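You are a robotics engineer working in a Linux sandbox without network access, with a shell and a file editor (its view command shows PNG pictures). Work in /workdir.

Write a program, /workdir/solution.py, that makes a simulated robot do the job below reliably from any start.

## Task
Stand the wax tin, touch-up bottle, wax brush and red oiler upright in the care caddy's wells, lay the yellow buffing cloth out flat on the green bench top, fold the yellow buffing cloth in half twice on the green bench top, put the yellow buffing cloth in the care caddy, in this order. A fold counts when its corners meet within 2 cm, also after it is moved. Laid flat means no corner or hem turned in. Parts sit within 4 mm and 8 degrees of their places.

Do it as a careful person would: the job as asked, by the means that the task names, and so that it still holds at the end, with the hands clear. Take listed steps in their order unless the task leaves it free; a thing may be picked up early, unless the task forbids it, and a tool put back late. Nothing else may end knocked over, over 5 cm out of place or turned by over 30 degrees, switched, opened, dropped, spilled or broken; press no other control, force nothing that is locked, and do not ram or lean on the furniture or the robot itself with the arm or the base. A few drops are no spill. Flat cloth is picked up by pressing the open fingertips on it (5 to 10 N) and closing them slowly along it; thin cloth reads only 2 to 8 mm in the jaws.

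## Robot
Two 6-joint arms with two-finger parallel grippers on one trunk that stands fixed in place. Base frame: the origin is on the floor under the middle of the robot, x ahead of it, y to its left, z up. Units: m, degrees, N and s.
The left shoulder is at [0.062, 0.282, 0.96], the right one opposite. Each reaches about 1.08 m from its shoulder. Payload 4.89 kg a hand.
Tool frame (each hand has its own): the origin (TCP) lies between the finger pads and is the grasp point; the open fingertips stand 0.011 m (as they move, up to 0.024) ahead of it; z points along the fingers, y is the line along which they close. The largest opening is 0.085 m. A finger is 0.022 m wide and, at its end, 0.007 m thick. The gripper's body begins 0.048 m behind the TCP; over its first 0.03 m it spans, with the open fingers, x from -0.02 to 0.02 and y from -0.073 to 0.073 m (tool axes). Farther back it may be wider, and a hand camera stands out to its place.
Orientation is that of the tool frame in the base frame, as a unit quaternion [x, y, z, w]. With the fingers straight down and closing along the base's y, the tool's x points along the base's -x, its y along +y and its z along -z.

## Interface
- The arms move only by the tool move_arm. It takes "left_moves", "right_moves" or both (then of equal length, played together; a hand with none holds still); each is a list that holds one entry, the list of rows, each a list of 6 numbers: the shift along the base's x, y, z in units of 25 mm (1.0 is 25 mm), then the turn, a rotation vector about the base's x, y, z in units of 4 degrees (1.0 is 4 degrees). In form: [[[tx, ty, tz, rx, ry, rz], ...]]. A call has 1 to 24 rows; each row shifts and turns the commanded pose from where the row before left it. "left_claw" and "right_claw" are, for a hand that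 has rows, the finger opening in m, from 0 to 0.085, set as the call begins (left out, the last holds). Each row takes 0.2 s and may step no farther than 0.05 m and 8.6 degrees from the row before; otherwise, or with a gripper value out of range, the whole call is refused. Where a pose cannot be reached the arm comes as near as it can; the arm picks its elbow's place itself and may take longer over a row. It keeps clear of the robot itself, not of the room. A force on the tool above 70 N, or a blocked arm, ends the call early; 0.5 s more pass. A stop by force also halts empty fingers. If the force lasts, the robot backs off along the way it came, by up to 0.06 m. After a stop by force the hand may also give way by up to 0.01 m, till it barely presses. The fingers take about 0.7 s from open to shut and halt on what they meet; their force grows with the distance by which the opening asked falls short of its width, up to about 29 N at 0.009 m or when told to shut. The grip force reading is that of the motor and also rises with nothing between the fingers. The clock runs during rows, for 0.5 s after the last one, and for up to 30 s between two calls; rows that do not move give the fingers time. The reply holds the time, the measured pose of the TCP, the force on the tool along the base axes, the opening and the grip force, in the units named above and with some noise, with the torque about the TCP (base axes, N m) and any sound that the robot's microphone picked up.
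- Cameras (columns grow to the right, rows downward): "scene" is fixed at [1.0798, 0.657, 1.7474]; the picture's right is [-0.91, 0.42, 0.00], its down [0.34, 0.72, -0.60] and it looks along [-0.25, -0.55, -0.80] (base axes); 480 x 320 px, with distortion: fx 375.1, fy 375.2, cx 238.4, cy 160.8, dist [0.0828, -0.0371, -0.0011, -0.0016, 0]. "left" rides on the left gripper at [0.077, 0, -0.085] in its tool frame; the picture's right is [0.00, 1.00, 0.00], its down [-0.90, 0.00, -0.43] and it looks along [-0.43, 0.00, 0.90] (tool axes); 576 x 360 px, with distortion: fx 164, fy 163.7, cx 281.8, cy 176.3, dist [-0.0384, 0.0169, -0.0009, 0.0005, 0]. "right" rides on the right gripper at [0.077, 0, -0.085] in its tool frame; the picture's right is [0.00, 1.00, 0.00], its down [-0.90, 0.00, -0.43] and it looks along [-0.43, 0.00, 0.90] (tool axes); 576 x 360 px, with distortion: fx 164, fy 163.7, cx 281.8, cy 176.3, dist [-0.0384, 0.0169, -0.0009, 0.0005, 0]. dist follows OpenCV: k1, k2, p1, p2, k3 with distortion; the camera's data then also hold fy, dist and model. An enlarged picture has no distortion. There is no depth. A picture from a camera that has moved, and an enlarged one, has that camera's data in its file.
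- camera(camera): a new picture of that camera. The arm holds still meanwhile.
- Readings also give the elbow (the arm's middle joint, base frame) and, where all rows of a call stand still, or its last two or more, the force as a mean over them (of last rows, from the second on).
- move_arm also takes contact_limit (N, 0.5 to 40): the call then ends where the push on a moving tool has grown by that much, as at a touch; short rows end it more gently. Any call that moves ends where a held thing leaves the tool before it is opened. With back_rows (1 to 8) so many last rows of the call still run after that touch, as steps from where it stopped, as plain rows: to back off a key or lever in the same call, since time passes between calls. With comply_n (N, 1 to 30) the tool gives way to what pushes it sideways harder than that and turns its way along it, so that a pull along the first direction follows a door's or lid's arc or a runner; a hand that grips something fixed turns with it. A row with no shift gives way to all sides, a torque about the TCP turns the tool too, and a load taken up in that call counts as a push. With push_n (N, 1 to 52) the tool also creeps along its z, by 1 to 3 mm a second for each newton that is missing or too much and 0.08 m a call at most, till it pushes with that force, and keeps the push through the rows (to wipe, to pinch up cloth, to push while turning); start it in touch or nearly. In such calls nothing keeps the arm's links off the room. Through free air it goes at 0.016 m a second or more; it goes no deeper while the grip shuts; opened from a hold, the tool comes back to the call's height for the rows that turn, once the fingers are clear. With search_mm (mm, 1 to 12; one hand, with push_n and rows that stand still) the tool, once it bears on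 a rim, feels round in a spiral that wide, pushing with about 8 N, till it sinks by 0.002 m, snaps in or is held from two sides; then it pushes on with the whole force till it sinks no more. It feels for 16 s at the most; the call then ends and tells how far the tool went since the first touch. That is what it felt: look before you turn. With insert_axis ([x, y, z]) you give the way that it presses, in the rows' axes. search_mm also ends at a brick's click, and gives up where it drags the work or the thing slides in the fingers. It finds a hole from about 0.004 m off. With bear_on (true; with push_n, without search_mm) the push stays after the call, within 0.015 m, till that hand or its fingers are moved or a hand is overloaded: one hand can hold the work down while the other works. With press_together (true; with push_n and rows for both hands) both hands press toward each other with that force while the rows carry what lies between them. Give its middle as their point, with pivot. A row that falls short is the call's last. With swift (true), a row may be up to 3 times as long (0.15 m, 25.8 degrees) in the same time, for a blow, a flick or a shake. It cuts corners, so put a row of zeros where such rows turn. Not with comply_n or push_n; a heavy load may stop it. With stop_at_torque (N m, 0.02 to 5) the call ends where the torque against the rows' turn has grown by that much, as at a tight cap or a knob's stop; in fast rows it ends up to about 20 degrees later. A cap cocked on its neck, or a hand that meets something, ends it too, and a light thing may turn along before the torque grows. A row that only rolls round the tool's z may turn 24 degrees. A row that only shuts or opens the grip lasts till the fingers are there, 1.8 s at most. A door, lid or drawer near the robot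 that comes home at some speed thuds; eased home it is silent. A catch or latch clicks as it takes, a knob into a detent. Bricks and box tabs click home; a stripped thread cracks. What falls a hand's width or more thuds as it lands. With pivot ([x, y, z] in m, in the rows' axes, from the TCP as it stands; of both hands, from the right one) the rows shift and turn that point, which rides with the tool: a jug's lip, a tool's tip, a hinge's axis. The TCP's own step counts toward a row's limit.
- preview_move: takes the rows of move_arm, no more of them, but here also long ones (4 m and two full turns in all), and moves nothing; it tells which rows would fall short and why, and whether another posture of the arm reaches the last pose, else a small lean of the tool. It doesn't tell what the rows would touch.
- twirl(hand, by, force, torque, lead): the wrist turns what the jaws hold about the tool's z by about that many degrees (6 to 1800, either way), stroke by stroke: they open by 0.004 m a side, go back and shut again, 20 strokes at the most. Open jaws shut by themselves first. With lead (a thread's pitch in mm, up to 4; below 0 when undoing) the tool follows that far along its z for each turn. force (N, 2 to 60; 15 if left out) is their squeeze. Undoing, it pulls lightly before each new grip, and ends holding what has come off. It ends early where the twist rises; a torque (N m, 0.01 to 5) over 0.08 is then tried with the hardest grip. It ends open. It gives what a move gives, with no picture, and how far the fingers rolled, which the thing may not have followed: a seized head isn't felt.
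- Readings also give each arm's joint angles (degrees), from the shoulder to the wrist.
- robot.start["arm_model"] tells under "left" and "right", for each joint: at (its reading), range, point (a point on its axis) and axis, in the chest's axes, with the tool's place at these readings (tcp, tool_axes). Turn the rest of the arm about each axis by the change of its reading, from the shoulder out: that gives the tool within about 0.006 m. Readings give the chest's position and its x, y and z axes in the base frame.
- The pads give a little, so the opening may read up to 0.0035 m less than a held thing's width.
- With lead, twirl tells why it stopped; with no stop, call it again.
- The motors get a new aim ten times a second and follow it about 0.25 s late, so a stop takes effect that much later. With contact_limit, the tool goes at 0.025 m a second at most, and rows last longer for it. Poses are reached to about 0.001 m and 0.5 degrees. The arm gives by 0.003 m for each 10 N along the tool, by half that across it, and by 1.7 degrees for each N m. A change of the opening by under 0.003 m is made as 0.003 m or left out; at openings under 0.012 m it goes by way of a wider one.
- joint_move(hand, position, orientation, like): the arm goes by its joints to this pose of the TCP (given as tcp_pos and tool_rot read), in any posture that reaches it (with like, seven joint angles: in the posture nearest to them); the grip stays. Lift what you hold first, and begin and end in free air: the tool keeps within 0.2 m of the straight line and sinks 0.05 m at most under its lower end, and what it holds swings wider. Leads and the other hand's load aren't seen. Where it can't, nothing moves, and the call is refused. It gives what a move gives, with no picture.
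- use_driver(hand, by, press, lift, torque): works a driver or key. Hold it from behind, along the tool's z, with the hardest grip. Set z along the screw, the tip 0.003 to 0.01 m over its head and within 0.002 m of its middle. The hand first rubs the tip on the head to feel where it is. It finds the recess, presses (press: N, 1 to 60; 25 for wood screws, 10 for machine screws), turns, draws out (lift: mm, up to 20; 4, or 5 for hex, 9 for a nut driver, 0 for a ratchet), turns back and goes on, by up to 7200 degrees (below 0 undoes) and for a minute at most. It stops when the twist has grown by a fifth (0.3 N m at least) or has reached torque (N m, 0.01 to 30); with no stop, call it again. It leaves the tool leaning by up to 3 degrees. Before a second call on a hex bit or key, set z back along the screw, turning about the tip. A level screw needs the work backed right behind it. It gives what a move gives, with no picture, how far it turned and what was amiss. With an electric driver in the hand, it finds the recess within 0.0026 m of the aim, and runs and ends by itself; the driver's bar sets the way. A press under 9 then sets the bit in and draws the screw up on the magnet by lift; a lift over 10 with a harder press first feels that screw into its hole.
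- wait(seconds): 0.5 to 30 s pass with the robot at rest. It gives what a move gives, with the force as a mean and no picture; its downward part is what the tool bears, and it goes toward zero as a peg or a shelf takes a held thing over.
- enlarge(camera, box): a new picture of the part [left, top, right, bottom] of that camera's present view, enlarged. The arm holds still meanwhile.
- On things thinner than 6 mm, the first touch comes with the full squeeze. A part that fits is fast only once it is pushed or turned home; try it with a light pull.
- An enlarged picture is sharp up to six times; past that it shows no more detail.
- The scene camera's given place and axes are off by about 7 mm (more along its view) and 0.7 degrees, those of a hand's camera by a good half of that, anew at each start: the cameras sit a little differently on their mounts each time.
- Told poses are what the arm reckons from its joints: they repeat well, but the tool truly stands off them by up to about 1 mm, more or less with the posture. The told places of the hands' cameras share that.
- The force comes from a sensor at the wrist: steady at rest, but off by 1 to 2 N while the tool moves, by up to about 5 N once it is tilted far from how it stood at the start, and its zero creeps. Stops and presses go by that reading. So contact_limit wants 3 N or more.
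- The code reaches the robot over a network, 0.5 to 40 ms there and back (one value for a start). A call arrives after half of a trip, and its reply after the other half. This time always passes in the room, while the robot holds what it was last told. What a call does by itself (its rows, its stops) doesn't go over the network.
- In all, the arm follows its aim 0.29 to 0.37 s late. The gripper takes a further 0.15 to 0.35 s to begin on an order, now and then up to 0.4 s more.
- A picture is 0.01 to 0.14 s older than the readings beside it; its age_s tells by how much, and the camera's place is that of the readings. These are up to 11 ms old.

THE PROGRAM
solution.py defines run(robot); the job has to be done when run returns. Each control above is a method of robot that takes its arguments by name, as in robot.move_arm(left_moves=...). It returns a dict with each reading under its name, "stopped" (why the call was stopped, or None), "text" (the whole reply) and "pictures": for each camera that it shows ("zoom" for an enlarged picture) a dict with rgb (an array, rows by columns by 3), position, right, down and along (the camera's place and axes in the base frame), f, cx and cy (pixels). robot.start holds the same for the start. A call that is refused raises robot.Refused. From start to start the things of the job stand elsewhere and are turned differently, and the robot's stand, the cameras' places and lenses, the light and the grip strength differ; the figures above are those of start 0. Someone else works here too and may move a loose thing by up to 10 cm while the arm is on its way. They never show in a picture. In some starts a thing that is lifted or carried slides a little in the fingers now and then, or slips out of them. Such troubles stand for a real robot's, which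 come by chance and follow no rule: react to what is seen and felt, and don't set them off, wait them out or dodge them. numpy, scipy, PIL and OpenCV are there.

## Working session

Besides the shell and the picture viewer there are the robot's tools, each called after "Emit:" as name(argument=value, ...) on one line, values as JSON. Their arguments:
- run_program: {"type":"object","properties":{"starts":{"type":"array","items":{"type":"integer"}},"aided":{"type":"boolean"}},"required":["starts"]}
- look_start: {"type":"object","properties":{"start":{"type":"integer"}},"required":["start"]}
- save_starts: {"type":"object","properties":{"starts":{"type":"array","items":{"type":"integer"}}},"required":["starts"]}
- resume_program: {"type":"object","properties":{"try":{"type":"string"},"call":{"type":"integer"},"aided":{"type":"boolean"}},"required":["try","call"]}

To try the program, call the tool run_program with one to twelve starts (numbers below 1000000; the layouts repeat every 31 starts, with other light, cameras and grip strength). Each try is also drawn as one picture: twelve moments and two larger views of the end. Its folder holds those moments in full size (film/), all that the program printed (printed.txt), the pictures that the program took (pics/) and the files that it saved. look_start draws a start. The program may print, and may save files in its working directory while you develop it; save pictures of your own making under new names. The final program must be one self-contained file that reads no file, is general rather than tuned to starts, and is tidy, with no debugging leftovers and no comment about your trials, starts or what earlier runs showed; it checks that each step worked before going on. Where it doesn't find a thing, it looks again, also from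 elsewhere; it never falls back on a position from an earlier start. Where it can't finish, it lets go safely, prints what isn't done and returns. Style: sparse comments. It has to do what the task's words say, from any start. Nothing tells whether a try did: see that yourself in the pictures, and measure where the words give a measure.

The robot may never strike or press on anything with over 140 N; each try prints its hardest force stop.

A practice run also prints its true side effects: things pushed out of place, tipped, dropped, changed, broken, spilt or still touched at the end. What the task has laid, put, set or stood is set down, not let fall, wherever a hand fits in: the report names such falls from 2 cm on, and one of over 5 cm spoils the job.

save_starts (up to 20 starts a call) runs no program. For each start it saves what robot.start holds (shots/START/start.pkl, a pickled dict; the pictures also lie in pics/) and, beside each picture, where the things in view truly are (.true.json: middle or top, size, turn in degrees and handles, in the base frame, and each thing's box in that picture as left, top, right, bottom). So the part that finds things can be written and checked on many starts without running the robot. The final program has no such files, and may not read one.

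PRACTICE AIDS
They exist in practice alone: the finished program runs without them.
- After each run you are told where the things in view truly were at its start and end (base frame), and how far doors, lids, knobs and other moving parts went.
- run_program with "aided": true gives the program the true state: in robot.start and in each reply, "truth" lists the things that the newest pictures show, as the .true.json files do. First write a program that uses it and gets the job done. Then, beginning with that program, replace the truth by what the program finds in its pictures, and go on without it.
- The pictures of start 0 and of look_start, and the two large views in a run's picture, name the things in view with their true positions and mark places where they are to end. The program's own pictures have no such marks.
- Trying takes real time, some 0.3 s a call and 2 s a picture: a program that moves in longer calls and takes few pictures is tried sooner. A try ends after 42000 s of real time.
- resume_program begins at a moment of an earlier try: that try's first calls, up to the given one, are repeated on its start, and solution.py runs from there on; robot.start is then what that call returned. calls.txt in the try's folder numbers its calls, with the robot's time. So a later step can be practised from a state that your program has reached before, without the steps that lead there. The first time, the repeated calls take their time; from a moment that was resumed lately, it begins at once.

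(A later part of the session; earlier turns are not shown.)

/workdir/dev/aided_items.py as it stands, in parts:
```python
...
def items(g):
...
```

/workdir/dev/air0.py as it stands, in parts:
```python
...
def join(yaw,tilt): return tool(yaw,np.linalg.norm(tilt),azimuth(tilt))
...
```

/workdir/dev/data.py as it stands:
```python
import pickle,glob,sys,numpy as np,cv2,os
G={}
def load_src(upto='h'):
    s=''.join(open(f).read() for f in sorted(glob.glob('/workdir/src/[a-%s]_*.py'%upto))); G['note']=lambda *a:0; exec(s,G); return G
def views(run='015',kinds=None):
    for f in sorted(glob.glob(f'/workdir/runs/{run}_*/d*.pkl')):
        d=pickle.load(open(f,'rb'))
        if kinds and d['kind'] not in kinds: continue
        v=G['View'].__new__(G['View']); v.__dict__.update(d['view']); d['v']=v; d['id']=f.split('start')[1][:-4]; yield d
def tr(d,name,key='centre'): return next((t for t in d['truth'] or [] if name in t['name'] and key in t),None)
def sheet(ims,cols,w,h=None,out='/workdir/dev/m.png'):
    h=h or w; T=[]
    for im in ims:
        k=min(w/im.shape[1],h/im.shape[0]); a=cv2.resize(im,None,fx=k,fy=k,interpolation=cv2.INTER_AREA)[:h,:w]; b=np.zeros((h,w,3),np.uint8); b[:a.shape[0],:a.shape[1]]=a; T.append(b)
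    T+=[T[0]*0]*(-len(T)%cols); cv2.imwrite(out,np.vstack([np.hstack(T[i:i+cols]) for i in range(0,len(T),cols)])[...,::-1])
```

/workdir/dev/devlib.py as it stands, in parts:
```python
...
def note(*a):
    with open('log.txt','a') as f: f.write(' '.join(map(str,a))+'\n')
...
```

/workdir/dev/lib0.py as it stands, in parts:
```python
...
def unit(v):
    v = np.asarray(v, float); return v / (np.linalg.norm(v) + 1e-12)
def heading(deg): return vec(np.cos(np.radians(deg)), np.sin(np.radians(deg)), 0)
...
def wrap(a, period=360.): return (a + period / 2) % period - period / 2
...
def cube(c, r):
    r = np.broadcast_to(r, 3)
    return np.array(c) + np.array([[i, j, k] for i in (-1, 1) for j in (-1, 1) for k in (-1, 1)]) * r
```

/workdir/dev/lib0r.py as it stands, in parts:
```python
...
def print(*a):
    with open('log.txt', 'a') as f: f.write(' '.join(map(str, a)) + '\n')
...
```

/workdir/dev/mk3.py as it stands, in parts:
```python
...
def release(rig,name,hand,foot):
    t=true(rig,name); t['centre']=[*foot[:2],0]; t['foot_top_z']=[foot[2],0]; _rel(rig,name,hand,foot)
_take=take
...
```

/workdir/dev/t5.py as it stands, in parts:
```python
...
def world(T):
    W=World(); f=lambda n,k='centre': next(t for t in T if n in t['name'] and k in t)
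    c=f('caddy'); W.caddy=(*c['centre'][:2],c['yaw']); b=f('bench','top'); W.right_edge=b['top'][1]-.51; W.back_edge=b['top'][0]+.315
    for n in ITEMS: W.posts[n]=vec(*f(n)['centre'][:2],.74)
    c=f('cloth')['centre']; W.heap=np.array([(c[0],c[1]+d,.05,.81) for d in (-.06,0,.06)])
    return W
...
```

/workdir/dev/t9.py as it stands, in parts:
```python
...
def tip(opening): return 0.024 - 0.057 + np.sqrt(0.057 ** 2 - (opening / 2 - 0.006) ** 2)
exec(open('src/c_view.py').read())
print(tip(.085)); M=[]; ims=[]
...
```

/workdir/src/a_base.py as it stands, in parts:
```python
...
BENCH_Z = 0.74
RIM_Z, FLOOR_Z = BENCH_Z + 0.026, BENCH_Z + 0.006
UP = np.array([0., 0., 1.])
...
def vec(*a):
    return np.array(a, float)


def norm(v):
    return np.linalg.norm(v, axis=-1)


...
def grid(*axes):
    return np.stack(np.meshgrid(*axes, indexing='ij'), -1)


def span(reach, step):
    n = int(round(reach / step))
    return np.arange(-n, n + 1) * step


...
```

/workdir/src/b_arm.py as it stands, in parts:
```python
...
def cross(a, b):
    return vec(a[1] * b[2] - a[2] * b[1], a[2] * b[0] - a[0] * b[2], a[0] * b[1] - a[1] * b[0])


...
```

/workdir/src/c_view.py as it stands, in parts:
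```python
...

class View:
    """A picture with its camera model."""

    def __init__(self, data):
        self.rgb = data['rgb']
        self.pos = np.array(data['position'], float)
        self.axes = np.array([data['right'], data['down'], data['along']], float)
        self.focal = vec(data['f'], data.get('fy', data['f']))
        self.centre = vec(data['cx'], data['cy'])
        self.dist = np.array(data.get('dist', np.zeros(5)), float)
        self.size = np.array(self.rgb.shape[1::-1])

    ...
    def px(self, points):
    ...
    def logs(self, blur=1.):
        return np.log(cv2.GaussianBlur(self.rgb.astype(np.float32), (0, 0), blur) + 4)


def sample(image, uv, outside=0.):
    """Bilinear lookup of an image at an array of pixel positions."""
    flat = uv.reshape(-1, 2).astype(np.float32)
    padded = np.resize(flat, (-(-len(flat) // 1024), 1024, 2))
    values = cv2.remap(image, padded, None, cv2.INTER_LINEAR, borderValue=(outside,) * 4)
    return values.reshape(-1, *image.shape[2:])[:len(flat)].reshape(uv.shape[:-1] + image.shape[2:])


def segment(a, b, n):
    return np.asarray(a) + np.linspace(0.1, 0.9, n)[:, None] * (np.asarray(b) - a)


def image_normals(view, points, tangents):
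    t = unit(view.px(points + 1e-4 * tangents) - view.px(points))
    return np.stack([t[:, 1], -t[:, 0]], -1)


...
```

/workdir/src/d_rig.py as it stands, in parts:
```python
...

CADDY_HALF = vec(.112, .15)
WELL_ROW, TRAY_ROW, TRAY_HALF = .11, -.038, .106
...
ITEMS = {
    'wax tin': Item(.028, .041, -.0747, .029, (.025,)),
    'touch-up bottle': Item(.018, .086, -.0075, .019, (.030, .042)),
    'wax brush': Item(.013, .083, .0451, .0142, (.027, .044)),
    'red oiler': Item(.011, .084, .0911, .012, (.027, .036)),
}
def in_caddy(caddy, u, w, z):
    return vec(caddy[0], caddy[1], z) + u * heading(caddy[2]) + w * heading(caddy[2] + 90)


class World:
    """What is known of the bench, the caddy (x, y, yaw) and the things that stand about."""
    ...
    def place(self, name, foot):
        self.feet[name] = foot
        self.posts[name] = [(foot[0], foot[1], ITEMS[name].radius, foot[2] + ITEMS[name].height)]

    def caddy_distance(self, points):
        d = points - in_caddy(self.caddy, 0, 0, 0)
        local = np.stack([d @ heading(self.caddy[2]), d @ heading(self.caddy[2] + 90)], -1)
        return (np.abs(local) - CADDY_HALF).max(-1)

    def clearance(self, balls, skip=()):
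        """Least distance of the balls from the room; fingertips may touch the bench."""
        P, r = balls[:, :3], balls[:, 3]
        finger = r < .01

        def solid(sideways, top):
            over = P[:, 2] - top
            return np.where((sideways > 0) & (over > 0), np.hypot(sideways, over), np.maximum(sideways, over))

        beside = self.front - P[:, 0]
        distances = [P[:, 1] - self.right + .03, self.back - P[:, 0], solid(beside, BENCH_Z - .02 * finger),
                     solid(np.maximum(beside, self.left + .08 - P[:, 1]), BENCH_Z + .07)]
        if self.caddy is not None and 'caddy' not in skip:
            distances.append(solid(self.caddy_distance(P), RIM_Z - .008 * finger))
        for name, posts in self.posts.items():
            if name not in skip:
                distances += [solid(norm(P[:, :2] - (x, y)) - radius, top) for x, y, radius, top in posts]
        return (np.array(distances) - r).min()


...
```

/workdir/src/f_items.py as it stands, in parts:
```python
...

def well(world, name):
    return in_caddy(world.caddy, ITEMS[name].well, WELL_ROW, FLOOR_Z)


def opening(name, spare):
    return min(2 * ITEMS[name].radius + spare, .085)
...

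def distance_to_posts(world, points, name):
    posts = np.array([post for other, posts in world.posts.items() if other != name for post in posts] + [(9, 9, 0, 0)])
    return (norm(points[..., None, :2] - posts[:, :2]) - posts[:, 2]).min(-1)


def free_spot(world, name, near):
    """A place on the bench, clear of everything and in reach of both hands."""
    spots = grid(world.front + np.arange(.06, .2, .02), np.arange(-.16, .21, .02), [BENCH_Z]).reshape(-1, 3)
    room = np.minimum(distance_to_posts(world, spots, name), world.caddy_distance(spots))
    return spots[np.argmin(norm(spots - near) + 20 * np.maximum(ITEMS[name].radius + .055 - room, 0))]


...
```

View /workdir/dev/m.png

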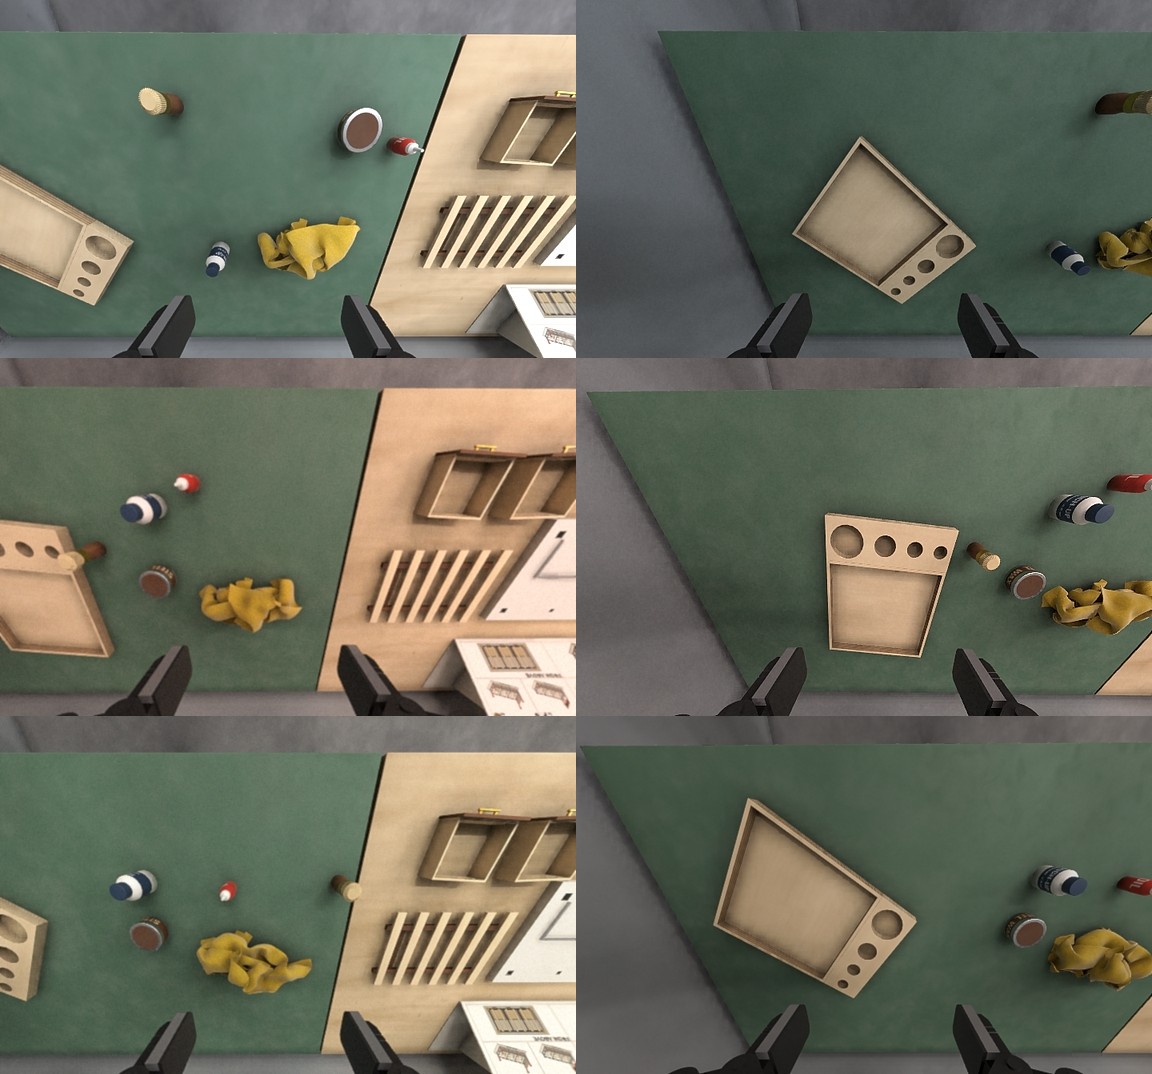

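```bash
cd /workdir/dev; cat > t11.py <<'E'
from data import *
g=load_src('d'); globals().update(g)
SH={'wax tin':((0,28,'steel'),(6,28,'brown'),(29,28,'steel'),(41,28,'steel'),(41,23,'brown'),(41,0,'')),
'touch-up bottle':((0,18,'white'),(21,18,'navy'),(56,18,'white'),(67,13,'navy'),(68,11.3,'navy'),(86,11.3,'navy'),(86,0,'')),
'wax brush':((1,13,'brown'),(22,13,'brown'),(34,10.5,'brown'),(45,12,'gold'),(58,11.7,'tan'),(76,13.5,'tan'),(83,9,'tan'),(83,0,'')),
'red oiler':((0,11,'red'),(46,11,'red'),(53,7,'white'),(61,7,'white'),(63,2.5,'white'),(84,1.5,''))}
def feats(v):
    L=v.logs(); F=np.dstack([L[...,0]-L[...,1],L[...,2]-L[...,1],L.mean(2)])
    pts=grid(np.arange(.66,1.2,.01),np.arange(-.5,.38,.01),[.74]).reshape(-1,3)
    s=sample(F,v.px(pts),9.); s=s[(s[:,0]<-.08)&(s[:,1]<-.02)&(s[:,2]<8)]
    return F,(np.median(s,0) if len(s)>5 else None)
from collections import defaultdict
S=defaultdict(list); B=[]
for d in views('015',['survey','item']):
    if d['hand']=='scene': continue
    v=d['v']; F,b=feats(v)
    if b is None: continue
    if d['kind']=='survey': B.append(b)
    for n,sh in SH.items():
        if d['kind']=='item' and n!=d['name']: continue
        t=tr(d,n)
        if not t or t['foot_top_z'][0]>.742: continue
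        f=vec(*t['centre'][:2],.74)
        for k,((z0,r0,c),(z1,r1,_)) in enumerate(zip(sh,sh[1:])):
            a=heading(np.arange(0,360,20)); P=np.vstack([f+a*(r0+u*(r1-r0))/1e3+UP*(z0+u*(z1-z0))/1e3 for u in (.35,.65)])
            N=np.tile(unit(a*(z1-z0)+UP*(r0-r1)),(2,1)); ok=(N*unit(v.pos-P)).sum(1)>.35
            s=sample(F,v.px(P[ok]),9.) if ok.any() else np.zeros((0,3)); s=s[s[:,2]<8]
            if len(s)>3: S[n,k,c,d['kind']].append(np.median(s,0)-b)
    c=tr(d,'caddy')
    if c and d['kind']=='survey':
        C=vec(*c['centre'][:2],c['yaw']); P=np.array([in_caddy(C,u,w,.75) for u in span(.08,.02) for w in span(.1,.02)]); s=sample(F,v.px(P),9.); s=s[s[:,2]<8]
        if len(s)>9: S['caddy',0,'wood','survey'].append(np.median(s,0)-b)
    c=tr(d,'cloth')
    if c and d['kind']=='survey':
        s=sample(F,v.px(cube(vec(*c['centre']),.01,.01,0)),9.); s=s[s[:,2]<8]
        if len(s)>3: S['cloth',0,'y','survey'].append(np.median(s,0)-b)
np.set_printoptions(precision=2,suppress=True)
print('bench',np.percentile(B,[0,50,100],axis=0).T.tolist().__class__, np.percentile(B,[0,50,100],axis=0).T)
for k in sorted(S):
    p=np.percentile(S[k],[5,50,95],axis=0); print(k,len(S[k]),'r',p[:,0],'b',p[:,1],'l',p[:,2])
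E
python3 t11.py
```

```text
bench <class 'list'> [[-0.29 -0.22 -0.12]
 [-0.23 -0.17 -0.11]
 [ 4.28  4.49  4.79]]
('caddy', 0, 'wood', 'survey') 51 r [0.34 0.35 0.36] b [-0.05 -0.03 -0.02] l [0.27 0.63 0.71]
('cloth', 0, 'y', 'survey') 54 r [0.39 0.42 0.44] b [-0.84 -0.66 -0.39] l [-0.09  0.12  0.34]
('red oiler', 0, 'red', 'item') 21 r [0.96 1.26 1.36] b [-0.05 -0.03  0.  ] l [-0.79 -0.46 -0.18]
('red oiler', 0, 'red', 'survey') 11 r [0.64 0.87 1.25] b [-0.03  0.01  0.02] l [-0.83 -0.53 -0.26]
('red oiler', 1, 'red', 'item') 26 r [1.17 1.35 1.4 ] b [-0.02  0.01  0.05] l [-0.79 -0.37 -0.05]
('red oiler', 1, 'red', 'survey') 23 r [0.69 0.99 1.26] b [-0.01  0.03  0.07] l [-0.46 -0.09  0.2 ]
('red oiler', 2, 'white', 'item') 26 r [0.24 0.26 0.27] b [0.08 0.12 0.15] l [-0.04  0.48  0.86]
('red oiler', 2, 'white', 'survey') 11 r [0.27 0.42 0.67] b [0.02 0.1  0.14] l [-0.09  0.32  0.67]
('red oiler', 3, 'white', 'item') 26 r [0.22 0.24 0.26] b [0.12 0.14 0.15] l [0.03 0.6  0.9 ]
('red oiler', 3, 'white', 'survey') 21 r [0.22 0.25 0.36] b [0.08 0.14 0.15] l [0.41 0.74 0.87]
('red oiler', 4, 'white', 'item') 26 r [0.23 0.25 0.27] b [0.06 0.11 0.15] l [-0.23  0.32  0.8 ]
('red oiler', 4, 'white', 'survey') 8 r [0.18 0.23 0.24] b [0.08 0.11 0.15] l [0.28 0.47 0.9 ]
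('touch-up bottle', 0, 'white', 'item') 15 r [0.16 0.2  0.23] b [0.05 0.08 0.11] l [-0.03  0.32  0.56]
('touch-up bottle', 0, 'white', 'survey') 24 r [0.09 0.17 0.21] b [0.03 0.08 0.12] l [-0.49 -0.15  0.4 ]
('touch-up bottle', 1, 'navy', 'item') 15 r [-0.07 -0.04  0.09] b [0.28 0.41 0.48] l [-0.88 -0.52 -0.35]
('touch-up bottle', 1, 'navy', 'survey') 26 r [-0.08  0.05  0.13] b [0.21 0.29 0.45] l [-1.04 -0.53  0.  ]
('touch-up bottle', 2, 'white', 'item') 24 r [0.23 0.24 0.25] b [0.12 0.15 0.17] l [0.26 0.88 0.97]
('touch-up bottle', 2, 'white', 'survey') 29 r [0.21 0.23 0.24] b [0.12 0.13 0.17] l [0.38 0.66 0.98]
('touch-up bottle', 3, 'navy', 'item') 24 r [0.11 0.22 0.24] b [0.14 0.16 0.28] l [-0.13  0.23  0.51]
('touch-up bottle', 3, 'navy', 'survey') 29 r [0.15 0.2  0.23] b [0.15 0.17 0.2 ] l [0.03 0.25 0.7 ]
('touch-up bottle', 4, 'navy', 'item') 24 r [-0.1  -0.    0.06] b [0.3  0.37 0.45] l [-1.04 -0.53 -0.32]
('touch-up bottle', 4, 'navy', 'survey') 27 r [-0.06  0.03  0.15] b [0.21 0.32 0.4 ] l [-0.88 -0.48 -0.12]
('touch-up bottle', 5, 'navy', 'item') 21 r [0.01 0.07 0.14] b [0.3  0.39 0.43] l [-0.91 -0.48 -0.3 ]
('touch-up bottle', 5, 'navy', 'survey') 27 r [-0.05  0.03  0.1 ] b [0.35 0.39 0.46] l [-0.35 -0.24  0.02]
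('wax brush', 0, 'brown', 'item') 17 r [0.49 0.54 0.57] b [-0.19 -0.16 -0.12] l [-0.9  -0.66 -0.37]
('wax brush', 0, 'brown', 'survey') 14 r [0.25 0.37 0.51] b [-0.21 -0.16 -0.08] l [-1.29 -0.98 -0.43]
('wax brush', 1, 'brown', 'item') 26 r [0.56 0.59 0.61] b [-0.2  -0.19 -0.17] l [-0.75 -0.4  -0.18]
('wax brush', 1, 'brown', 'survey') 23 r [0.35 0.55 0.58] b [-0.21 -0.18 -0.15] l [-0.94 -0.67 -0.26]
('wax brush', 2, 'brown', 'item') 14 r [0.58 0.6  0.63] b [-0.23 -0.21 -0.19] l [-0.78 -0.47 -0.19]
('wax brush', 2, 'brown', 'survey') 12 r [0.49 0.56 0.58] b [-0.31 -0.22 -0.18] l [-0.92 -0.55 -0.24]
('wax brush', 3, 'gold', 'item') 25 r [0.2  0.26 0.35] b [-0.88 -0.81 -0.6 ] l [-0.69 -0.53 -0.39]
('wax brush', 3, 'gold', 'survey') 18 r [0.22 0.32 0.43] b [-0.79 -0.51 -0.37] l [-0.64 -0.45 -0.37]
('wax brush', 4, 'tan', 'item') 19 r [0.35 0.37 0.39] b [-0.18 -0.16 -0.13] l [-0.19  0.29  0.57]
('wax brush', 4, 'tan', 'survey') 12 r [0.3  0.34 0.35] b [-0.25 -0.18 -0.13] l [-0.33 -0.07  0.42]
('wax brush', 5, 'tan', 'item') 26 r [0.33 0.36 0.37] b [-0.14 -0.12 -0.1 ] l [-0.41  0.38  0.73]
('wax brush', 5, 'tan', 'survey') 23 r [0.31 0.34 0.35] b [-0.13 -0.1  -0.09] l [0.28 0.48 0.68]
('wax brush', 6, 'tan', 'item') 24 r [0.33 0.34 0.36] b [-0.12 -0.1  -0.09] l [-0.54  0.4   0.73]
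('wax brush', 6, 'tan', 'survey') 21 r [0.33 0.34 0.35] b [-0.1  -0.09 -0.08] l [0.62 0.72 0.74]
('wax tin', 0, 'steel', 'item') 10 r [-0.04 -0.02  0.02] b [-0.02 -0.    0.01] l [-0.55 -0.3  -0.06]
('wax tin', 0, 'steel', 'survey') 18 r [0.   0.06 0.1 ] b [-0.04 -0.    0.07] l [-0.69 -0.36 -0.22]
('wax tin', 1, 'brown', 'item') 16 r [0.34 0.45 0.58] b [-0.2  -0.14 -0.07] l [-0.81 -0.23  0.52]
('wax tin', 1, 'brown', 'survey') 18 r [0.25 0.38 0.56] b [-0.17 -0.12  0.02] l [-1.06 -0.6  -0.15]
('wax tin', 2, 'steel', 'item') 18 r [0.01 0.1  0.18] b [-0.01  0.01  0.1 ] l [-0.29 -0.09  0.18]
('wax tin', 2, 'steel', 'survey') 19 r [0.12 0.19 0.24] b [-0.03  0.04  0.1 ] l [-0.41 -0.19  0.12]
('wax tin', 3, 'steel', 'item') 26 r [0.2  0.22 0.24] b [0.13 0.16 0.18] l [0.1  0.31 0.49]
('wax tin', 3, 'steel', 'survey') 25 r [0.22 0.24 0.26] b [0.07 0.11 0.14] l [-0.1   0.08  0.42]
('wax tin', 4, 'brown', 'item') 26 r [0.52 0.53 0.55] b [-0.07 -0.06 -0.05] l [-0.45 -0.18 -0.11]
('wax tin', 4, 'brown', 'survey') 25 r [0.5  0.52 0.54] b [-0.07 -0.05 -0.02] l [-0.24 -0.17 -0.06]
```

```bash
cd /workdir; python3 - <<'E'
import re
s=open('src/c_view.py').read()
s=s.replace('''    def __init__(self, data):
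        self.rgb = data['rgb']
''','''    def __init__(self, data, green=0.):
        self.rgb, self.green = data['rgb'], green
''')
s=s.replace('''        return np.log(cv2.GaussianBlur(self.rgb.astype(np.float32), (0, 0), blur) + 4)
''','''        return np.log(cv2.GaussianBlur(self.rgb.astype(np.float32), (0, 0), blur) + 4)

    def tints(self, blur=1.):
        """Log red/green, log blue/green and log brightness, less those of the bench top."""
        return (self.logs(blur) @ vec((1, 0, 1 / 3), (-1, -1, 1 / 3), (0, 1, 1 / 3)) - self.green).astype(np.float32)

    def match(self, colour):
        mean, spread = COLOURS[colour]
        return np.exp(-.5 * (((self.tints() - mean) / spread) ** 2).sum(-1)).astype(np.float32)

    def shows(self, points):
        uv = self.px(points)
        return np.all((uv > 1) & (uv < self.size - 2), -1)
''')
s=s.replace('''class View:
''','''COLOURS = {
    'green': ((0, 0, -.1), (.09, .09, .9)),
    'wood': ((.35, -.03, .4), (.07, .07, .9)),
    'yellow': ((.42, -.68, 0), (.13, .25, .9)),
    'red': ((1.15, 0, -.4), (.4, .12, .9)),
    'white': ((.23, .13, .5), (.09, .07, .7)),
    'navy': ((.03, .36, -.5), (.12, .13, .7)),
    'lid': ((.53, -.06, -.2), (.07, .06, .7)),
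    'brown': ((.55, -.18, -.5), (.13, .07, .7)),
    'gold': ((.28, -.72, -.5), (.13, .25, .6)),
    'tan': ((.35, -.12, .3), (.06, .06, .9)),
}


class View:
''')
open('src/c_view.py','w').write(s)
E
cat > src/e_see.py <<'E'


# ---------------------------------------------------------------- finding things

# outlines from foot to top: height and radius in mm, and the colour from there on
SHAPES = {
    'wax tin': ((6, 28, 'brown'), (29, 28, None), (41, 28, 'white'), (41, 23, 'lid'), (41, 0, None)),
    'touch-up bottle': ((1, 18, 'white'), (21, 18, 'navy'), (56, 18, 'white'), (65, 14.5, None), (68, 11.3, 'navy'),
                        (86, 11.3, 'navy'), (86, 0, None)),
    'wax brush': ((1, 13, 'brown'), (22, 13, 'brown'), (34, 10.5, 'brown'), (45, 12, 'gold'), (58, 11.7, 'tan'),
                  (76, 13.5, 'tan'), (83, 9, 'tan'), (83, 0, None)),
    'red oiler': ((1, 11, 'red'), (46, 11, 'red'), (53, 7, 'white'), (61, 7, 'white'), (63, 2.5, 'white'), (84, 1.5, None)),
}


def climb(score, start, step, rounds):
    """Search ever finer grids round the best point so far; gives the point and its score."""
    offsets = grid(*[span(2, 1) if s else [0] for s in step]).reshape(-1, len(step)) * step
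    for k in range(rounds):
        values = score(start + offsets / 2 ** k)
        start = start + offsets[np.argmax(values)] / 2 ** k
    return start, values.max()


def likeness(view, name, fine=1):
    """A function that tells how much the picture looks like an item with given feet and axes."""
    images = {colour: view.match(colour) for _, _, colour in SHAPES[name] if colour}
    around = np.radians(np.arange(0, 360, 45 / fine))[:, None]
    along = (np.arange(2 * fine) + .5)[:, None, None] / (2 * fine)

    def score(feet, axes=UP, floor=BENCH_Z):
        feet, axes = feet[:, None, None], np.broadcast_to(axes, feet.shape)[:, None, None]
        side = unit(np.cross(axes, view.pos - feet))
        out = np.cos(around) * np.cross(side, axes) + np.sin(around) * side
        total = weights = 1e-9
        for (z0, r0, colour), (z1, r1, _) in zip(SHAPES[name], SHAPES[name][1:]):
            if colour:
                radius = r0 + along * (r1 - r0)
                P = feet + (radius * out + (z0 + along * (z1 - z0)) * axes) / 1000
                facing = ((out * (z1 - z0) + axes * (r0 - r1)) * unit(view.pos - P)).sum(-1)
                seen = np.maximum(facing, 0) * radius[..., 0] * view.shows(P) * (P[..., 2] > np.reshape(floor, (-1, 1, 1)))
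                share = (seen * sample(images[colour], view.px(P))).sum((1, 2)) / (seen.sum((1, 2)) + 1e-9)
                weight = np.sqrt(seen.mean((1, 2)))
                total, weights = total + weight * np.log(share + .1), weights + weight
        return np.where(weights > 1e-6, np.exp(total / weights) - .1, 0)

    return score
E
cd dev; cat > t12.py <<'E'
from data import *
g=load_src('e'); globals().update(g)
def green_of(v):
    v.green=0.; pts=grid(np.arange(.66,1.2,.01),np.arange(-.5,.38,.01),[.74]).reshape(-1,3); pts=pts[v.shows(pts)]
    s=sample(v.tints(),v.px(pts)); m=np.median(s,0); return np.median(s[norm((s-m)[:,:2])<.1],0)
GR={}
def allviews(kinds,run='015'):
    for d in views(run):
        if d['hand']=='scene' or d['kind']=='whole': continue
        k=d['id'][:2],d['hand']
        if d['kind']=='survey': GR[k]=green_of(d['v'])
        d['v'].green=GR[k]
        if d['kind'] in kinds: yield d
if __name__=='__main__':
    from collections import defaultdict
    import time
    E=defaultdict(list); t0=time.time()
    for d in allviews(['item']):
        n=d['name']; t=tr(d,n); v=d['v']
        if not t: print('no truth',d['id']); continue
        f=vec(*t['centre'][:2],t['foot_top_z'][0]); p,R,w=d['poses'][d['hand']]
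        stage='seated' if f[2]>.743 else 'hover' if p[2]>.83 else 'grip'
        sc=likeness(v,n,3); fl=RIM_Z if stage=='seated' else BENCH_Z
        x,s=climb(lambda F:sc(F,UP,fl),f+(.004,-.005,0),vec(.005,.005,0),6)
        e=(x-f)@R*1000; E[n,stage].append([e[0],e[1],s])
        if norm(x-f)>.0025 or s<.35: print(d['id'],n,stage,e.round(1),round(s,2),t['tilt'])
    np.set_printoptions(precision=2,suppress=True)
    for k in sorted(E): a=np.array(E[k]); print(k,len(a),'mean',a.mean(0),'sd',a.std(0),'min',a[:,2].min().round(2))
    print(time.time()-t0)
E
python3 t12.py
```

```text
32/d11 touch-up bottle grip [-2.1  0.   1.4] 0.62 0
32/d18 wax brush seated [ 0.   0.7 -0. ] 0.33 0
32/d19 wax brush seated [-25.   -4.8  13.3] 0.09 0
32/d21 wax brush seated [ 0.2  0.6 -0.1] 0.28 0
35/d13 touch-up bottle seated [-3.3  0.7 -0. ] 0.42 0
39/d23 red oiler seated [-23.8  -0.    9.5] 0.17 0
49/d06 wax tin hover [ 2.5  0.8 -0.7] 0.65 0
('red oiler', 'grip') 13 mean [-0.44  0.49  0.71] sd [0.86 0.35 0.06] min 0.61
('red oiler', 'hover') 13 mean [0.01 0.92 0.72] sd [0.51 0.54 0.04] min 0.65
('red oiler', 'seated') 15 mean [-1.96  0.23  0.71] sd [5.89 0.41 0.15] min 0.17
('touch-up bottle', 'grip') 12 mean [0.38 0.38 0.6 ] sd [1.04 0.37 0.06] min 0.47
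('touch-up bottle', 'hover') 12 mean [0.74 0.83 0.69] sd [0.52 0.56 0.05] min 0.58
('touch-up bottle', 'seated') 12 mean [-0.48  0.3   0.58] sd [1.32 0.45 0.08] min 0.42
('wax brush', 'grip') 13 mean [0.41 0.28 0.65] sd [0.73 0.62 0.07] min 0.56
('wax brush', 'hover') 13 mean [0.1  0.76 0.67] sd [0.58 0.94 0.04] min 0.58
('wax brush', 'seated') 15 mean [-1.57  0.09  0.48] sd [6.27 1.4  0.14] min 0.09
('wax tin', 'grip') 14 mean [1.04 0.31 0.64] sd [0.56 0.89 0.05] min 0.53
('wax tin', 'hover') 14 mean [0.78 0.53 0.69] sd [0.7  0.82 0.05] min 0.6
('wax tin', 'seated') 11 mean [0.68 0.4  0.77] sd [0.51 0.43 0.04] min 0.7
12.839749097824097
```

```bash
cd /workdir/dev; python3 - <<'E'
from t12 import *
ims=[]
for d in allviews(['item']):
    if d['id'] in ('32/d18','32/d19','32/d21','39/d23','35/d13','32/d11'):
        t=tr(d,d['name']); print(d['id'],t['centre'],t['foot_top_z'],t['tilt'],d['guess'].round(3),d['poses']['right'][0].round(3)); ims.append(d['v'].rgb)
sheet(ims,3,480,300)
E
```

```text
32/d11 [0.931, 0.128, 0.783] [0.74, 0.826] 0 [0.931 0.128 0.74 ] [0.926 0.126 0.795]
32/d18 [1.0, -0.19, 0.788] [0.746, 0.829] 0 [ 1.    -0.19   0.746] [ 0.996 -0.188  0.887]
32/d19 [1.0, -0.19, 0.788] [0.746, 0.829] 0 [ 1.    -0.19   0.746] [ 0.995 -0.186  0.815]
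32/d21 [1.003, -0.19, 0.788] [0.746, 0.829] 0 [ 1.001 -0.191  0.746] [ 0.997 -0.187  0.879]
35/d13 [0.796, -0.235, 0.789] [0.746, 0.832] 0 [ 0.797 -0.235  0.746] [ 0.796 -0.235  0.881]
39/d23 [1.034, -0.33, 0.788] [0.746, 0.83] 0 [ 1.034 -0.33   0.746] [ 1.029 -0.328  0.807]
```

View /workdir/dev/m.png

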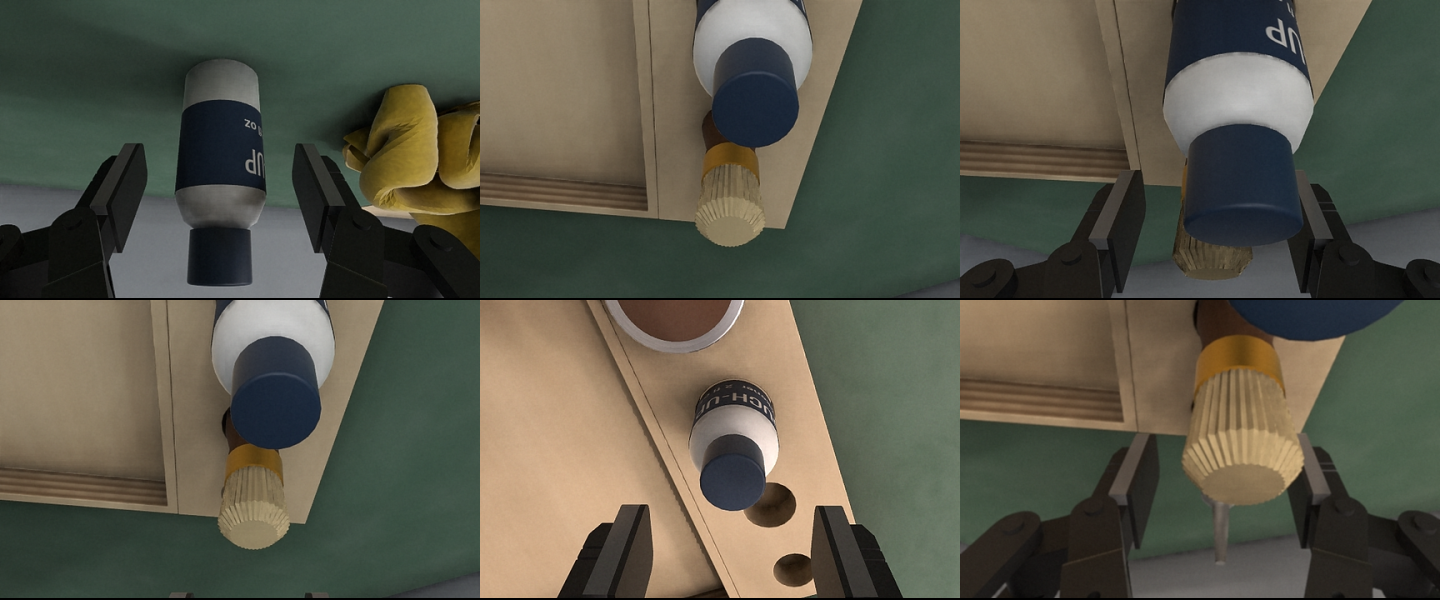

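```bash
cd /workdir; sed -i "s/'gold': ((.28, -.72, -.5), (.13, .25, .6))/'gold': ((.38, -.78, -.4), (.22, .3, .7))/" src/c_view.py
cat >> src/e_see.py <<'E'


def bench_green(view):
    points = grid(np.arange(.66, 1.2, .01), np.arange(-.45, .35, .01), [BENCH_Z]).reshape(-1, 3)
    tints = sample(view.tints() + view.green, view.px(points[view.shows(points)]))
    return np.median(tints[norm((tints - np.median(tints, 0))[:, :2]) < .1], 0)


def seen_as(views, colour, points):
    """How well each picture shows a colour at the points; nan where it doesn't show them."""
    return np.array([np.where(view.shows(points), sample(view.match(colour), view.px(points)), np.nan) for view in views])


def find_bench(world, views):
    x, y = np.arange(.45, .95, .001), np.arange(-.3, .7, .001)
    green = np.nan_to_num(np.fmax.reduce(seen_as(views, 'green', grid(x, y, [BENCH_Z])[:, :, 0])))
    world.front = x[np.argmax(gaussian_filter1d(green[:, y < .3].mean(1), 3, order=1))]
    world.left = y[np.argmin(gaussian_filter1d(green[x > world.front].mean(0), 3, order=1))]
    world.back, world.right = world.front + BENCH_SIZE[0], world.left - BENCH_SIZE[1]
    return np.median(green[x > world.front][:, y < world.left]) > .5


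def caddy_edges():
    """Points and tangents on the rims of the caddy, its tray and its wells, in its own axes."""
    points, tangents = [], []
    for middle, half in ((vec(0, 0), CADDY_HALF), (vec(0, TRAY_ROW), vec(TRAY_HALF, TRAY_HALF))):
        corners = middle + half * vec((1, 1), (-1, 1), (-1, -1), (1, -1))
        for a, b in zip(corners, np.roll(corners, -1, 0)):
            points.append(a + np.linspace(.02, .98, 24)[:, None] * (b - a))
            tangents.append(np.tile(unit(b - a), (24, 1)))
    for item in ITEMS.values():
        around = np.arange(0, 360, 15)
        points.append((item.well, WELL_ROW) + item.bore * heading(around)[:, :2])
        tangents.append(heading(around + 90)[:, :2])
    return np.vstack(points), np.vstack(tangents)


def caddy_points(caddies, local, z):
    """Base-frame places of points in the caddy's axes, for each of several poses."""
    x, y, yaw = caddies.T[:, :, None]
    return (np.stack([x, y, 0 * x + z], -1) + local[:, :1] * heading(yaw) + local[:, 1:] * heading(yaw + 90))


def fit_caddy(view, caddy, focus=None):
    """Lay the caddy's rims on the picture's edges, above all those near a focus."""
    local, tangents = caddy_edges()
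    points = caddy_points(caddy[None], local, RIM_Z)[0]
    normals = image_normals(view, points, caddy_points(caddy[None] * (0, 0, 1), tangents, 0)[0])
    weights = view.shows(points) * (1. if focus is None else .1 + np.exp(-norm(points - focus) / .06))
    pixels = view.focal[0] / norm(points - view.pos)[:, None]
    for blur, step, rounds in ((.003, .005, 2), (.001, .0012, 2), (.0003, .0004, 2)):
        image = view.tints(max(.6 * blur * np.median(pixels), .6)) * np.float32((2, 1, 1))
        across = normals * np.maximum(blur * pixels, 1.2)

        def contrast(caddies):
            uv = view.px(caddy_points(caddies, local, RIM_Z))
            steps = norm(sample(image, uv + across, np.nan) - sample(image, uv - across, np.nan))
            return np.nan_to_num(np.minimum(steps, .4) / .4) @ weights / (weights.sum() + 1e-9)

        caddy, score = climb(contrast, caddy, vec(step, step, 400 * step), rounds)
    return caddy, score


def find_caddy(world, views):
    x, y = np.arange(world.front, world.back, .005), np.arange(world.right, world.left - .02, .005)
    points = grid(x, y, [RIM_Z - .008])[:, :, 0]
    wood = np.nan_to_num(np.fmax.reduce(seen_as(views, 'wood', points) - seen_as(views, 'green', points))).astype(np.float32)
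    offsets, best = grid(*[span(.22, .005)] * 2), (-np.inf,)
    for yaw in range(0, 180, 3):
        beyond = (np.abs(offsets @ np.c_[heading(yaw), heading(yaw + 90)][:2]) - CADDY_HALF).max(-1)
        stencil = ((beyond < 0) - 1. * ((beyond > 0) & (beyond < .03))).astype(np.float32)
        fit = cv2.filter2D(wood, -1, stencil, borderType=cv2.BORDER_CONSTANT)
        i, j = np.unravel_index(np.argmax(fit), fit.shape)
        best = max(best, (fit[i, j], x[i], y[j], yaw))
    rough = vec(*best[1:])
    view = min(views, key=lambda view: norm(view.pos[:2] - rough[:2]))
    caddy, score = max((fit_caddy(view, rough + (0, 0, half)) for half in (0, 180)), key=lambda fit: fit[1])
    note('   caddy', caddy.round(4), round(score, 2))  #DEV
    if score > .35:
        world.caddy = caddy
    return score > .35


def ground(world, name, points):
    """The height at which an item would stand at each point."""
    tray = np.abs(world.caddy_local(points) - (0, TRAY_ROW)).max(-1) < TRAY_HALF
    sunk = tray | (norm((points - well(world, name))[..., :2]) < .005)
    return np.where(world.caddy_distance(points) > 0, BENCH_Z, np.where(sunk, FLOOR_Z, RIM_Z))


def search_item(world, views, name, feet, fine):
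    """The best of some places for a standing item, refined, and its score."""
    scores = [likeness(view, name, fine) for view in views]

    def score(feet):
        feet[:, 2] = ground(world, name, feet)
        floor = np.where(norm(feet - well(world, name)) < .005, RIM_Z, BENCH_Z)
        weights = np.array([view.shows(feet + .03 * UP) / norm(feet - view.pos) ** 2 for view in views])
        return (weights * [score(feet, UP, floor) for score in scores]).sum(0) / (weights.sum(0) + 1e-9)

    foot, value = climb(score, feet[np.argmax(score(feet))], vec(.002, .002, 0), 4)
    foot[2] = ground(world, name, foot)
    return foot, value


def find_items(world, views):
    points = grid(np.arange(world.front, world.back, .005), np.arange(world.right, world.left + .05, .005), [BENCH_Z]).reshape(-1, 3)
    points = points[np.fmax.reduce(seen_as(views, 'green', points + .03 * UP)) < .4]
    world.feet, world.posts = {}, {}
    for name in ('red oiler', 'touch-up bottle', 'wax tin', 'wax brush'):
        free = distance_to_posts(world, points, name) > ITEMS[name].radius - .004
        foot, score = search_item(world, views, name, np.vstack([points[free], well(world, name)]), 1)
        note('   item', name, foot.round(4), round(score, 2))  #DEV
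        if score > .25:
            world.place(name, foot)
    points = grid(np.arange(world.front, world.back, .015), np.arange(world.right, world.left + .05, .015), BENCH_Z + np.arange(.005, .07, .01))
    cloth = np.fmin.reduce(seen_as(views, 'yellow', points)) > .3
    tops = np.where(cloth, points[..., 2], 0).max(-1)
    heap = (tops > 0) & (distance_to_posts(world, points[:, :, 0], None) > .006)
    world.posts['cloth'] = [(x, y, .01, top) for (x, y, _), top in zip(points[heap, 0], tops[heap])]
E
python3 - <<'E'
s=open('/workdir/src/d_rig.py').read()
s=s.replace('''    def caddy_distance(self, points):
        d = points - in_caddy(self.caddy, 0, 0, 0)
        local = np.stack([d @ heading(self.caddy[2]), d @ heading(self.caddy[2] + 90)], -1)
        return (np.abs(local) - CADDY_HALF).max(-1)
''','''    def caddy_local(self, points):
        return (points - in_caddy(self.caddy, 0, 0, 0)) @ heading(self.caddy[2] + vec(0, 90)).T

    def caddy_distance(self, points):
        return (np.abs(self.caddy_local(points)) - CADDY_HALF).max(-1)

    def standing(self, skip=()):
        """Rows of x, y, radius and top for all that stands about."""
        return np.array([(9, 9, 0, 0)] + [post for name, posts in self.posts.items() if name not in skip for post in posts])
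''')
s=s.replace('''        for name, posts in self.posts.items():
            if name not in skip:
                distances += [solid(norm(P[:, :2] - (x, y)) - radius, top) for x, y, radius, top in posts]
        return (np.array(distances) - r).min()
''','''        posts = self.standing(skip)
        distances.append(solid(norm(P[:, :2] - posts[:, None, :2]) - posts[:, 2:3], posts[:, 3:]).min(0))
        return (np.array(distances) - r).min()


def well(world, name):
    return in_caddy(world.caddy, ITEMS[name].well, WELL_ROW, FLOOR_Z)


def distance_to_posts(world, points, name):
    posts = world.standing([name])
    return (norm(points[..., None, :2] - posts[:, :2]) - posts[:, 2]).min(-1)
''')
s=s.replace("CADDY_HALF = vec(.112, .15)","BENCH_SIZE = (.63, 1.02)\nCADDY_HALF = vec(.112, .15)")
open('/workdir/src/d_rig.py','w').write(s)
s=open('/workdir/src/f_items.py').read()
s=s.replace('''def well(world, name):
    return in_caddy(world.caddy, ITEMS[name].well, WELL_ROW, FLOOR_Z)


''','')
a=s.index('def distance_to_posts'); b=s.index('def free_spot'); s=s[:a]+s[b:]
open('/workdir/src/f_items.py','w').write(s)
E
cd dev; cat > t13.py <<'E'
from t12 import *
import time
LOG=[]; G['note']=lambda *a:LOG.append(a)
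D=list(allviews(['survey']))
for a,b in zip(D[::2],D[1::2]):
    t0=time.time(); LOG.clear(); V=[a['v'],b['v']]; W=World()
    for v in V: v.green=bench_green(v)
    ok=find_bench(W,V); T=lambda n,k='centre':tr(a,n,k) or tr(b,n,k)
    bt=T('bench','top')['top']; c=T('caddy'); ok2=find_caddy(W,V); find_items(W,V)
    s=' '.join('%4.1f/%.2f'%(1000*norm(l[2]-vec(*T(l[1])['centre'][:2],T(l[1])['foot_top_z'][0])),l[3]) for l in LOG[1:])
    print(a['id'],int(ok),'bench',(1000*vec(W.front-bt[0]+.315,W.left-bt[1]-.51)).round(),'caddy',(1000*(W.caddy[:2]-c['centre'][:2])).round(1),wrap(W.caddy[2]-c['yaw']).round(1),LOG[0][2],s,len(W.posts['cloth']),'%.1fs'%(time.time()-t0))
E
python3 -W ignore t13.py
```

```text
32/d01 1 bench [-9.  7.] caddy [-2.6  1. ] -0.3 0.99  1.7/0.65  1.7/0.66  2.4/0.48  1.4/0.52 111 2.0s
32/d28 1 bench [-10.   8.] caddy [-2.5  1.2] -0.4 0.94  1.2/0.51  2.8/0.60  1.5/0.58  4.3/0.41 113 1.8s
34/d01 1 bench [-9.  9.] caddy [-1.9  1.5] 0.6 0.99  1.6/0.68  1.6/0.48  1.3/0.59  0.5/0.52 85 1.7s
34/d22 1 bench [-9. 10.] caddy [-1.3  1. ] 0.1 0.92  1.7/0.66  1.1/0.63  2.7/0.56  2.2/0.63 88 1.9s
35/d01 1 bench [-10.   4.] caddy [-3.   3.6] 0.0 0.99  8.0/0.52  6.3/0.49  3.4/0.41  6.3/0.46 94 2.3s
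35/d22 1 bench [-10.   4.] caddy [-3.5  3.2] 0.1 0.88  4.0/0.54  1.8/0.43  2.8/0.65  0.6/0.45 92 1.9s
37/d01 1 bench [-10.  10.] caddy [-1.2 -0.2] 0.2 0.93  1.4/0.61  1.7/0.51  1.2/0.54  2.0/0.29 99 2.0s
37/d22 1 bench [-10.  10.] caddy [-1.6 -0.2] 0.3 0.83  1.7/0.49  4.9/0.43  1.1/0.42  1.2/0.56 99 1.7s
39/d01 1 bench [-11.  10.] caddy [-0.8  3.2] 0.6 0.94  1.3/0.56  4.0/0.51  3.8/0.54  2.2/0.48 112 1.9s
39/d26 1 bench [-11.   9.] caddy [-1.2  2.3] 0.0 0.83  2.2/0.37  5.5/0.51  2.5/0.48  3.8/0.47 113 1.9s
41/d01 1 bench [-11.   8.] caddy [-3.6  2.3] 0.6 0.96  2.7/0.49  0.4/0.60  0.9/0.55  1.3/0.47 98 1.8s
41/d08 1 bench [-11.   8.] caddy [-2.8  2.7] 0.6 0.96  2.5/0.49  0.5/0.59  1.6/0.53  1.4/0.48 97 1.8s
41/d16 1 bench [-11.   8.] caddy [-2.6  2.5] 0.4 0.95  2.0/0.49  0.8/0.60  3.2/0.63  0.8/0.49 98 2.1s
41/d35 1 bench [-11.   8.] caddy [-2.8  1.9] 0.0 0.88  0.6/0.63  1.3/0.56  3.6/0.63  4.5/0.56 100 2.0s
43/d01 1 bench [-10.   7.] caddy [-3.3 -1. ] -0.3 0.99  0.5/0.65  1.6/0.62  2.7/0.51 583.9/0.31 100 2.0s
43/d22 1 bench [-10.   7.] caddy [-2.9 -1.4] -0.3 0.91  2.7/0.53  3.4/0.44  4.8/0.61  4.0/0.48 99 1.8s
44/d01 1 bench [-7. 10.] caddy [-1.3 -1. ] -0.7 0.97  2.5/0.52  1.8/0.58  2.9/0.47  2.7/0.59 101 1.8s
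44/d22 1 bench [-8.  9.] caddy [-1.9 -1.4] -0.4 0.87  2.5/0.48  1.4/0.41  2.9/0.59  1.0/0.42 99 1.7s
45/d01 1 bench [-10.   8.] caddy [-1.   1.4] 0.0 0.99  1.8/0.57  1.6/0.52  2.2/0.52  1.9/0.55 94 2.0s
45/d08 1 bench [-10.   8.] caddy [-1.6  0.8] -0.1 0.99  1.8/0.59  1.1/0.52  1.7/0.51  2.4/0.54 92 2.0s
45/d29 1 bench [-10.   8.] caddy [-1.6  1. ] -0.1 0.91  0.5/0.76  2.8/0.48  2.1/0.39  2.8/0.63 93 2.0s
46/d01 1 bench [-10.   7.] caddy [-1.   1.6] -0.1 0.96  1.9/0.57  1.6/0.55  0.2/0.56  3.2/0.49 101 2.1s
46/d22 1 bench [-11.   8.] caddy [-1.2  0.6] -0.2 0.84  3.2/0.29  2.5/0.45  0.1/0.60  4.0/0.42 100 1.8s
48/d01 1 bench [-13.   9.] caddy [-0.1  1.8] 0.8 0.99  4.2/0.60  1.7/0.51  4.7/0.51  3.0/0.52 89 1.7s
48/d22 1 bench [-13.   9.] caddy [-1.9  0.8] 0.2 0.94 26.1/0.58  1.6/0.46  2.2/0.48  5.1/0.58 89 1.7s
49/d01 1 bench [-8.  6.] caddy [0.8 1.4] 0.8 0.94  3.7/0.49  1.9/0.52  0.5/0.50  0.7/0.41 95 2.1s
49/d22 1 bench [-9.  6.] caddy [0.2 1.6] 0.9 0.88  1.3/0.69  1.5/0.61  1.1/0.48  1.9/0.67 96 2.0s
```

```bash
cd /workdir/dev; python3 - <<'E'
from t12 import *
ims=[]
D=list(allviews(['survey']))
for a,b in zip(D[::2],D[1::2]):
    if a['id'] in ('43/d01','48/d22'):
        print([(n,tr(a,n) and tr(a,n)['centre'],tr(b,n) and (tr(b,n)['centre'],tr(b,n)['tilt'])) for n in ('brush','oiler')]); ims+=[a['v'].rgb,b['v'].rgb]
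sheet(ims,2,576,358)
E
```

```text
[('brush', [0.646, 0.299, 0.782], ([0.646, 0.299, 0.782], 0)), ('oiler', [0.856, 0.054, 0.782], ([0.856, 0.054, 0.782], 0))]
[('brush', [1.0, -0.295, 0.788], ([1.0, -0.295, 0.788], 0)), ('oiler', [1.002, -0.34, 0.788], ([1.002, -0.34, 0.788], 0))]
```

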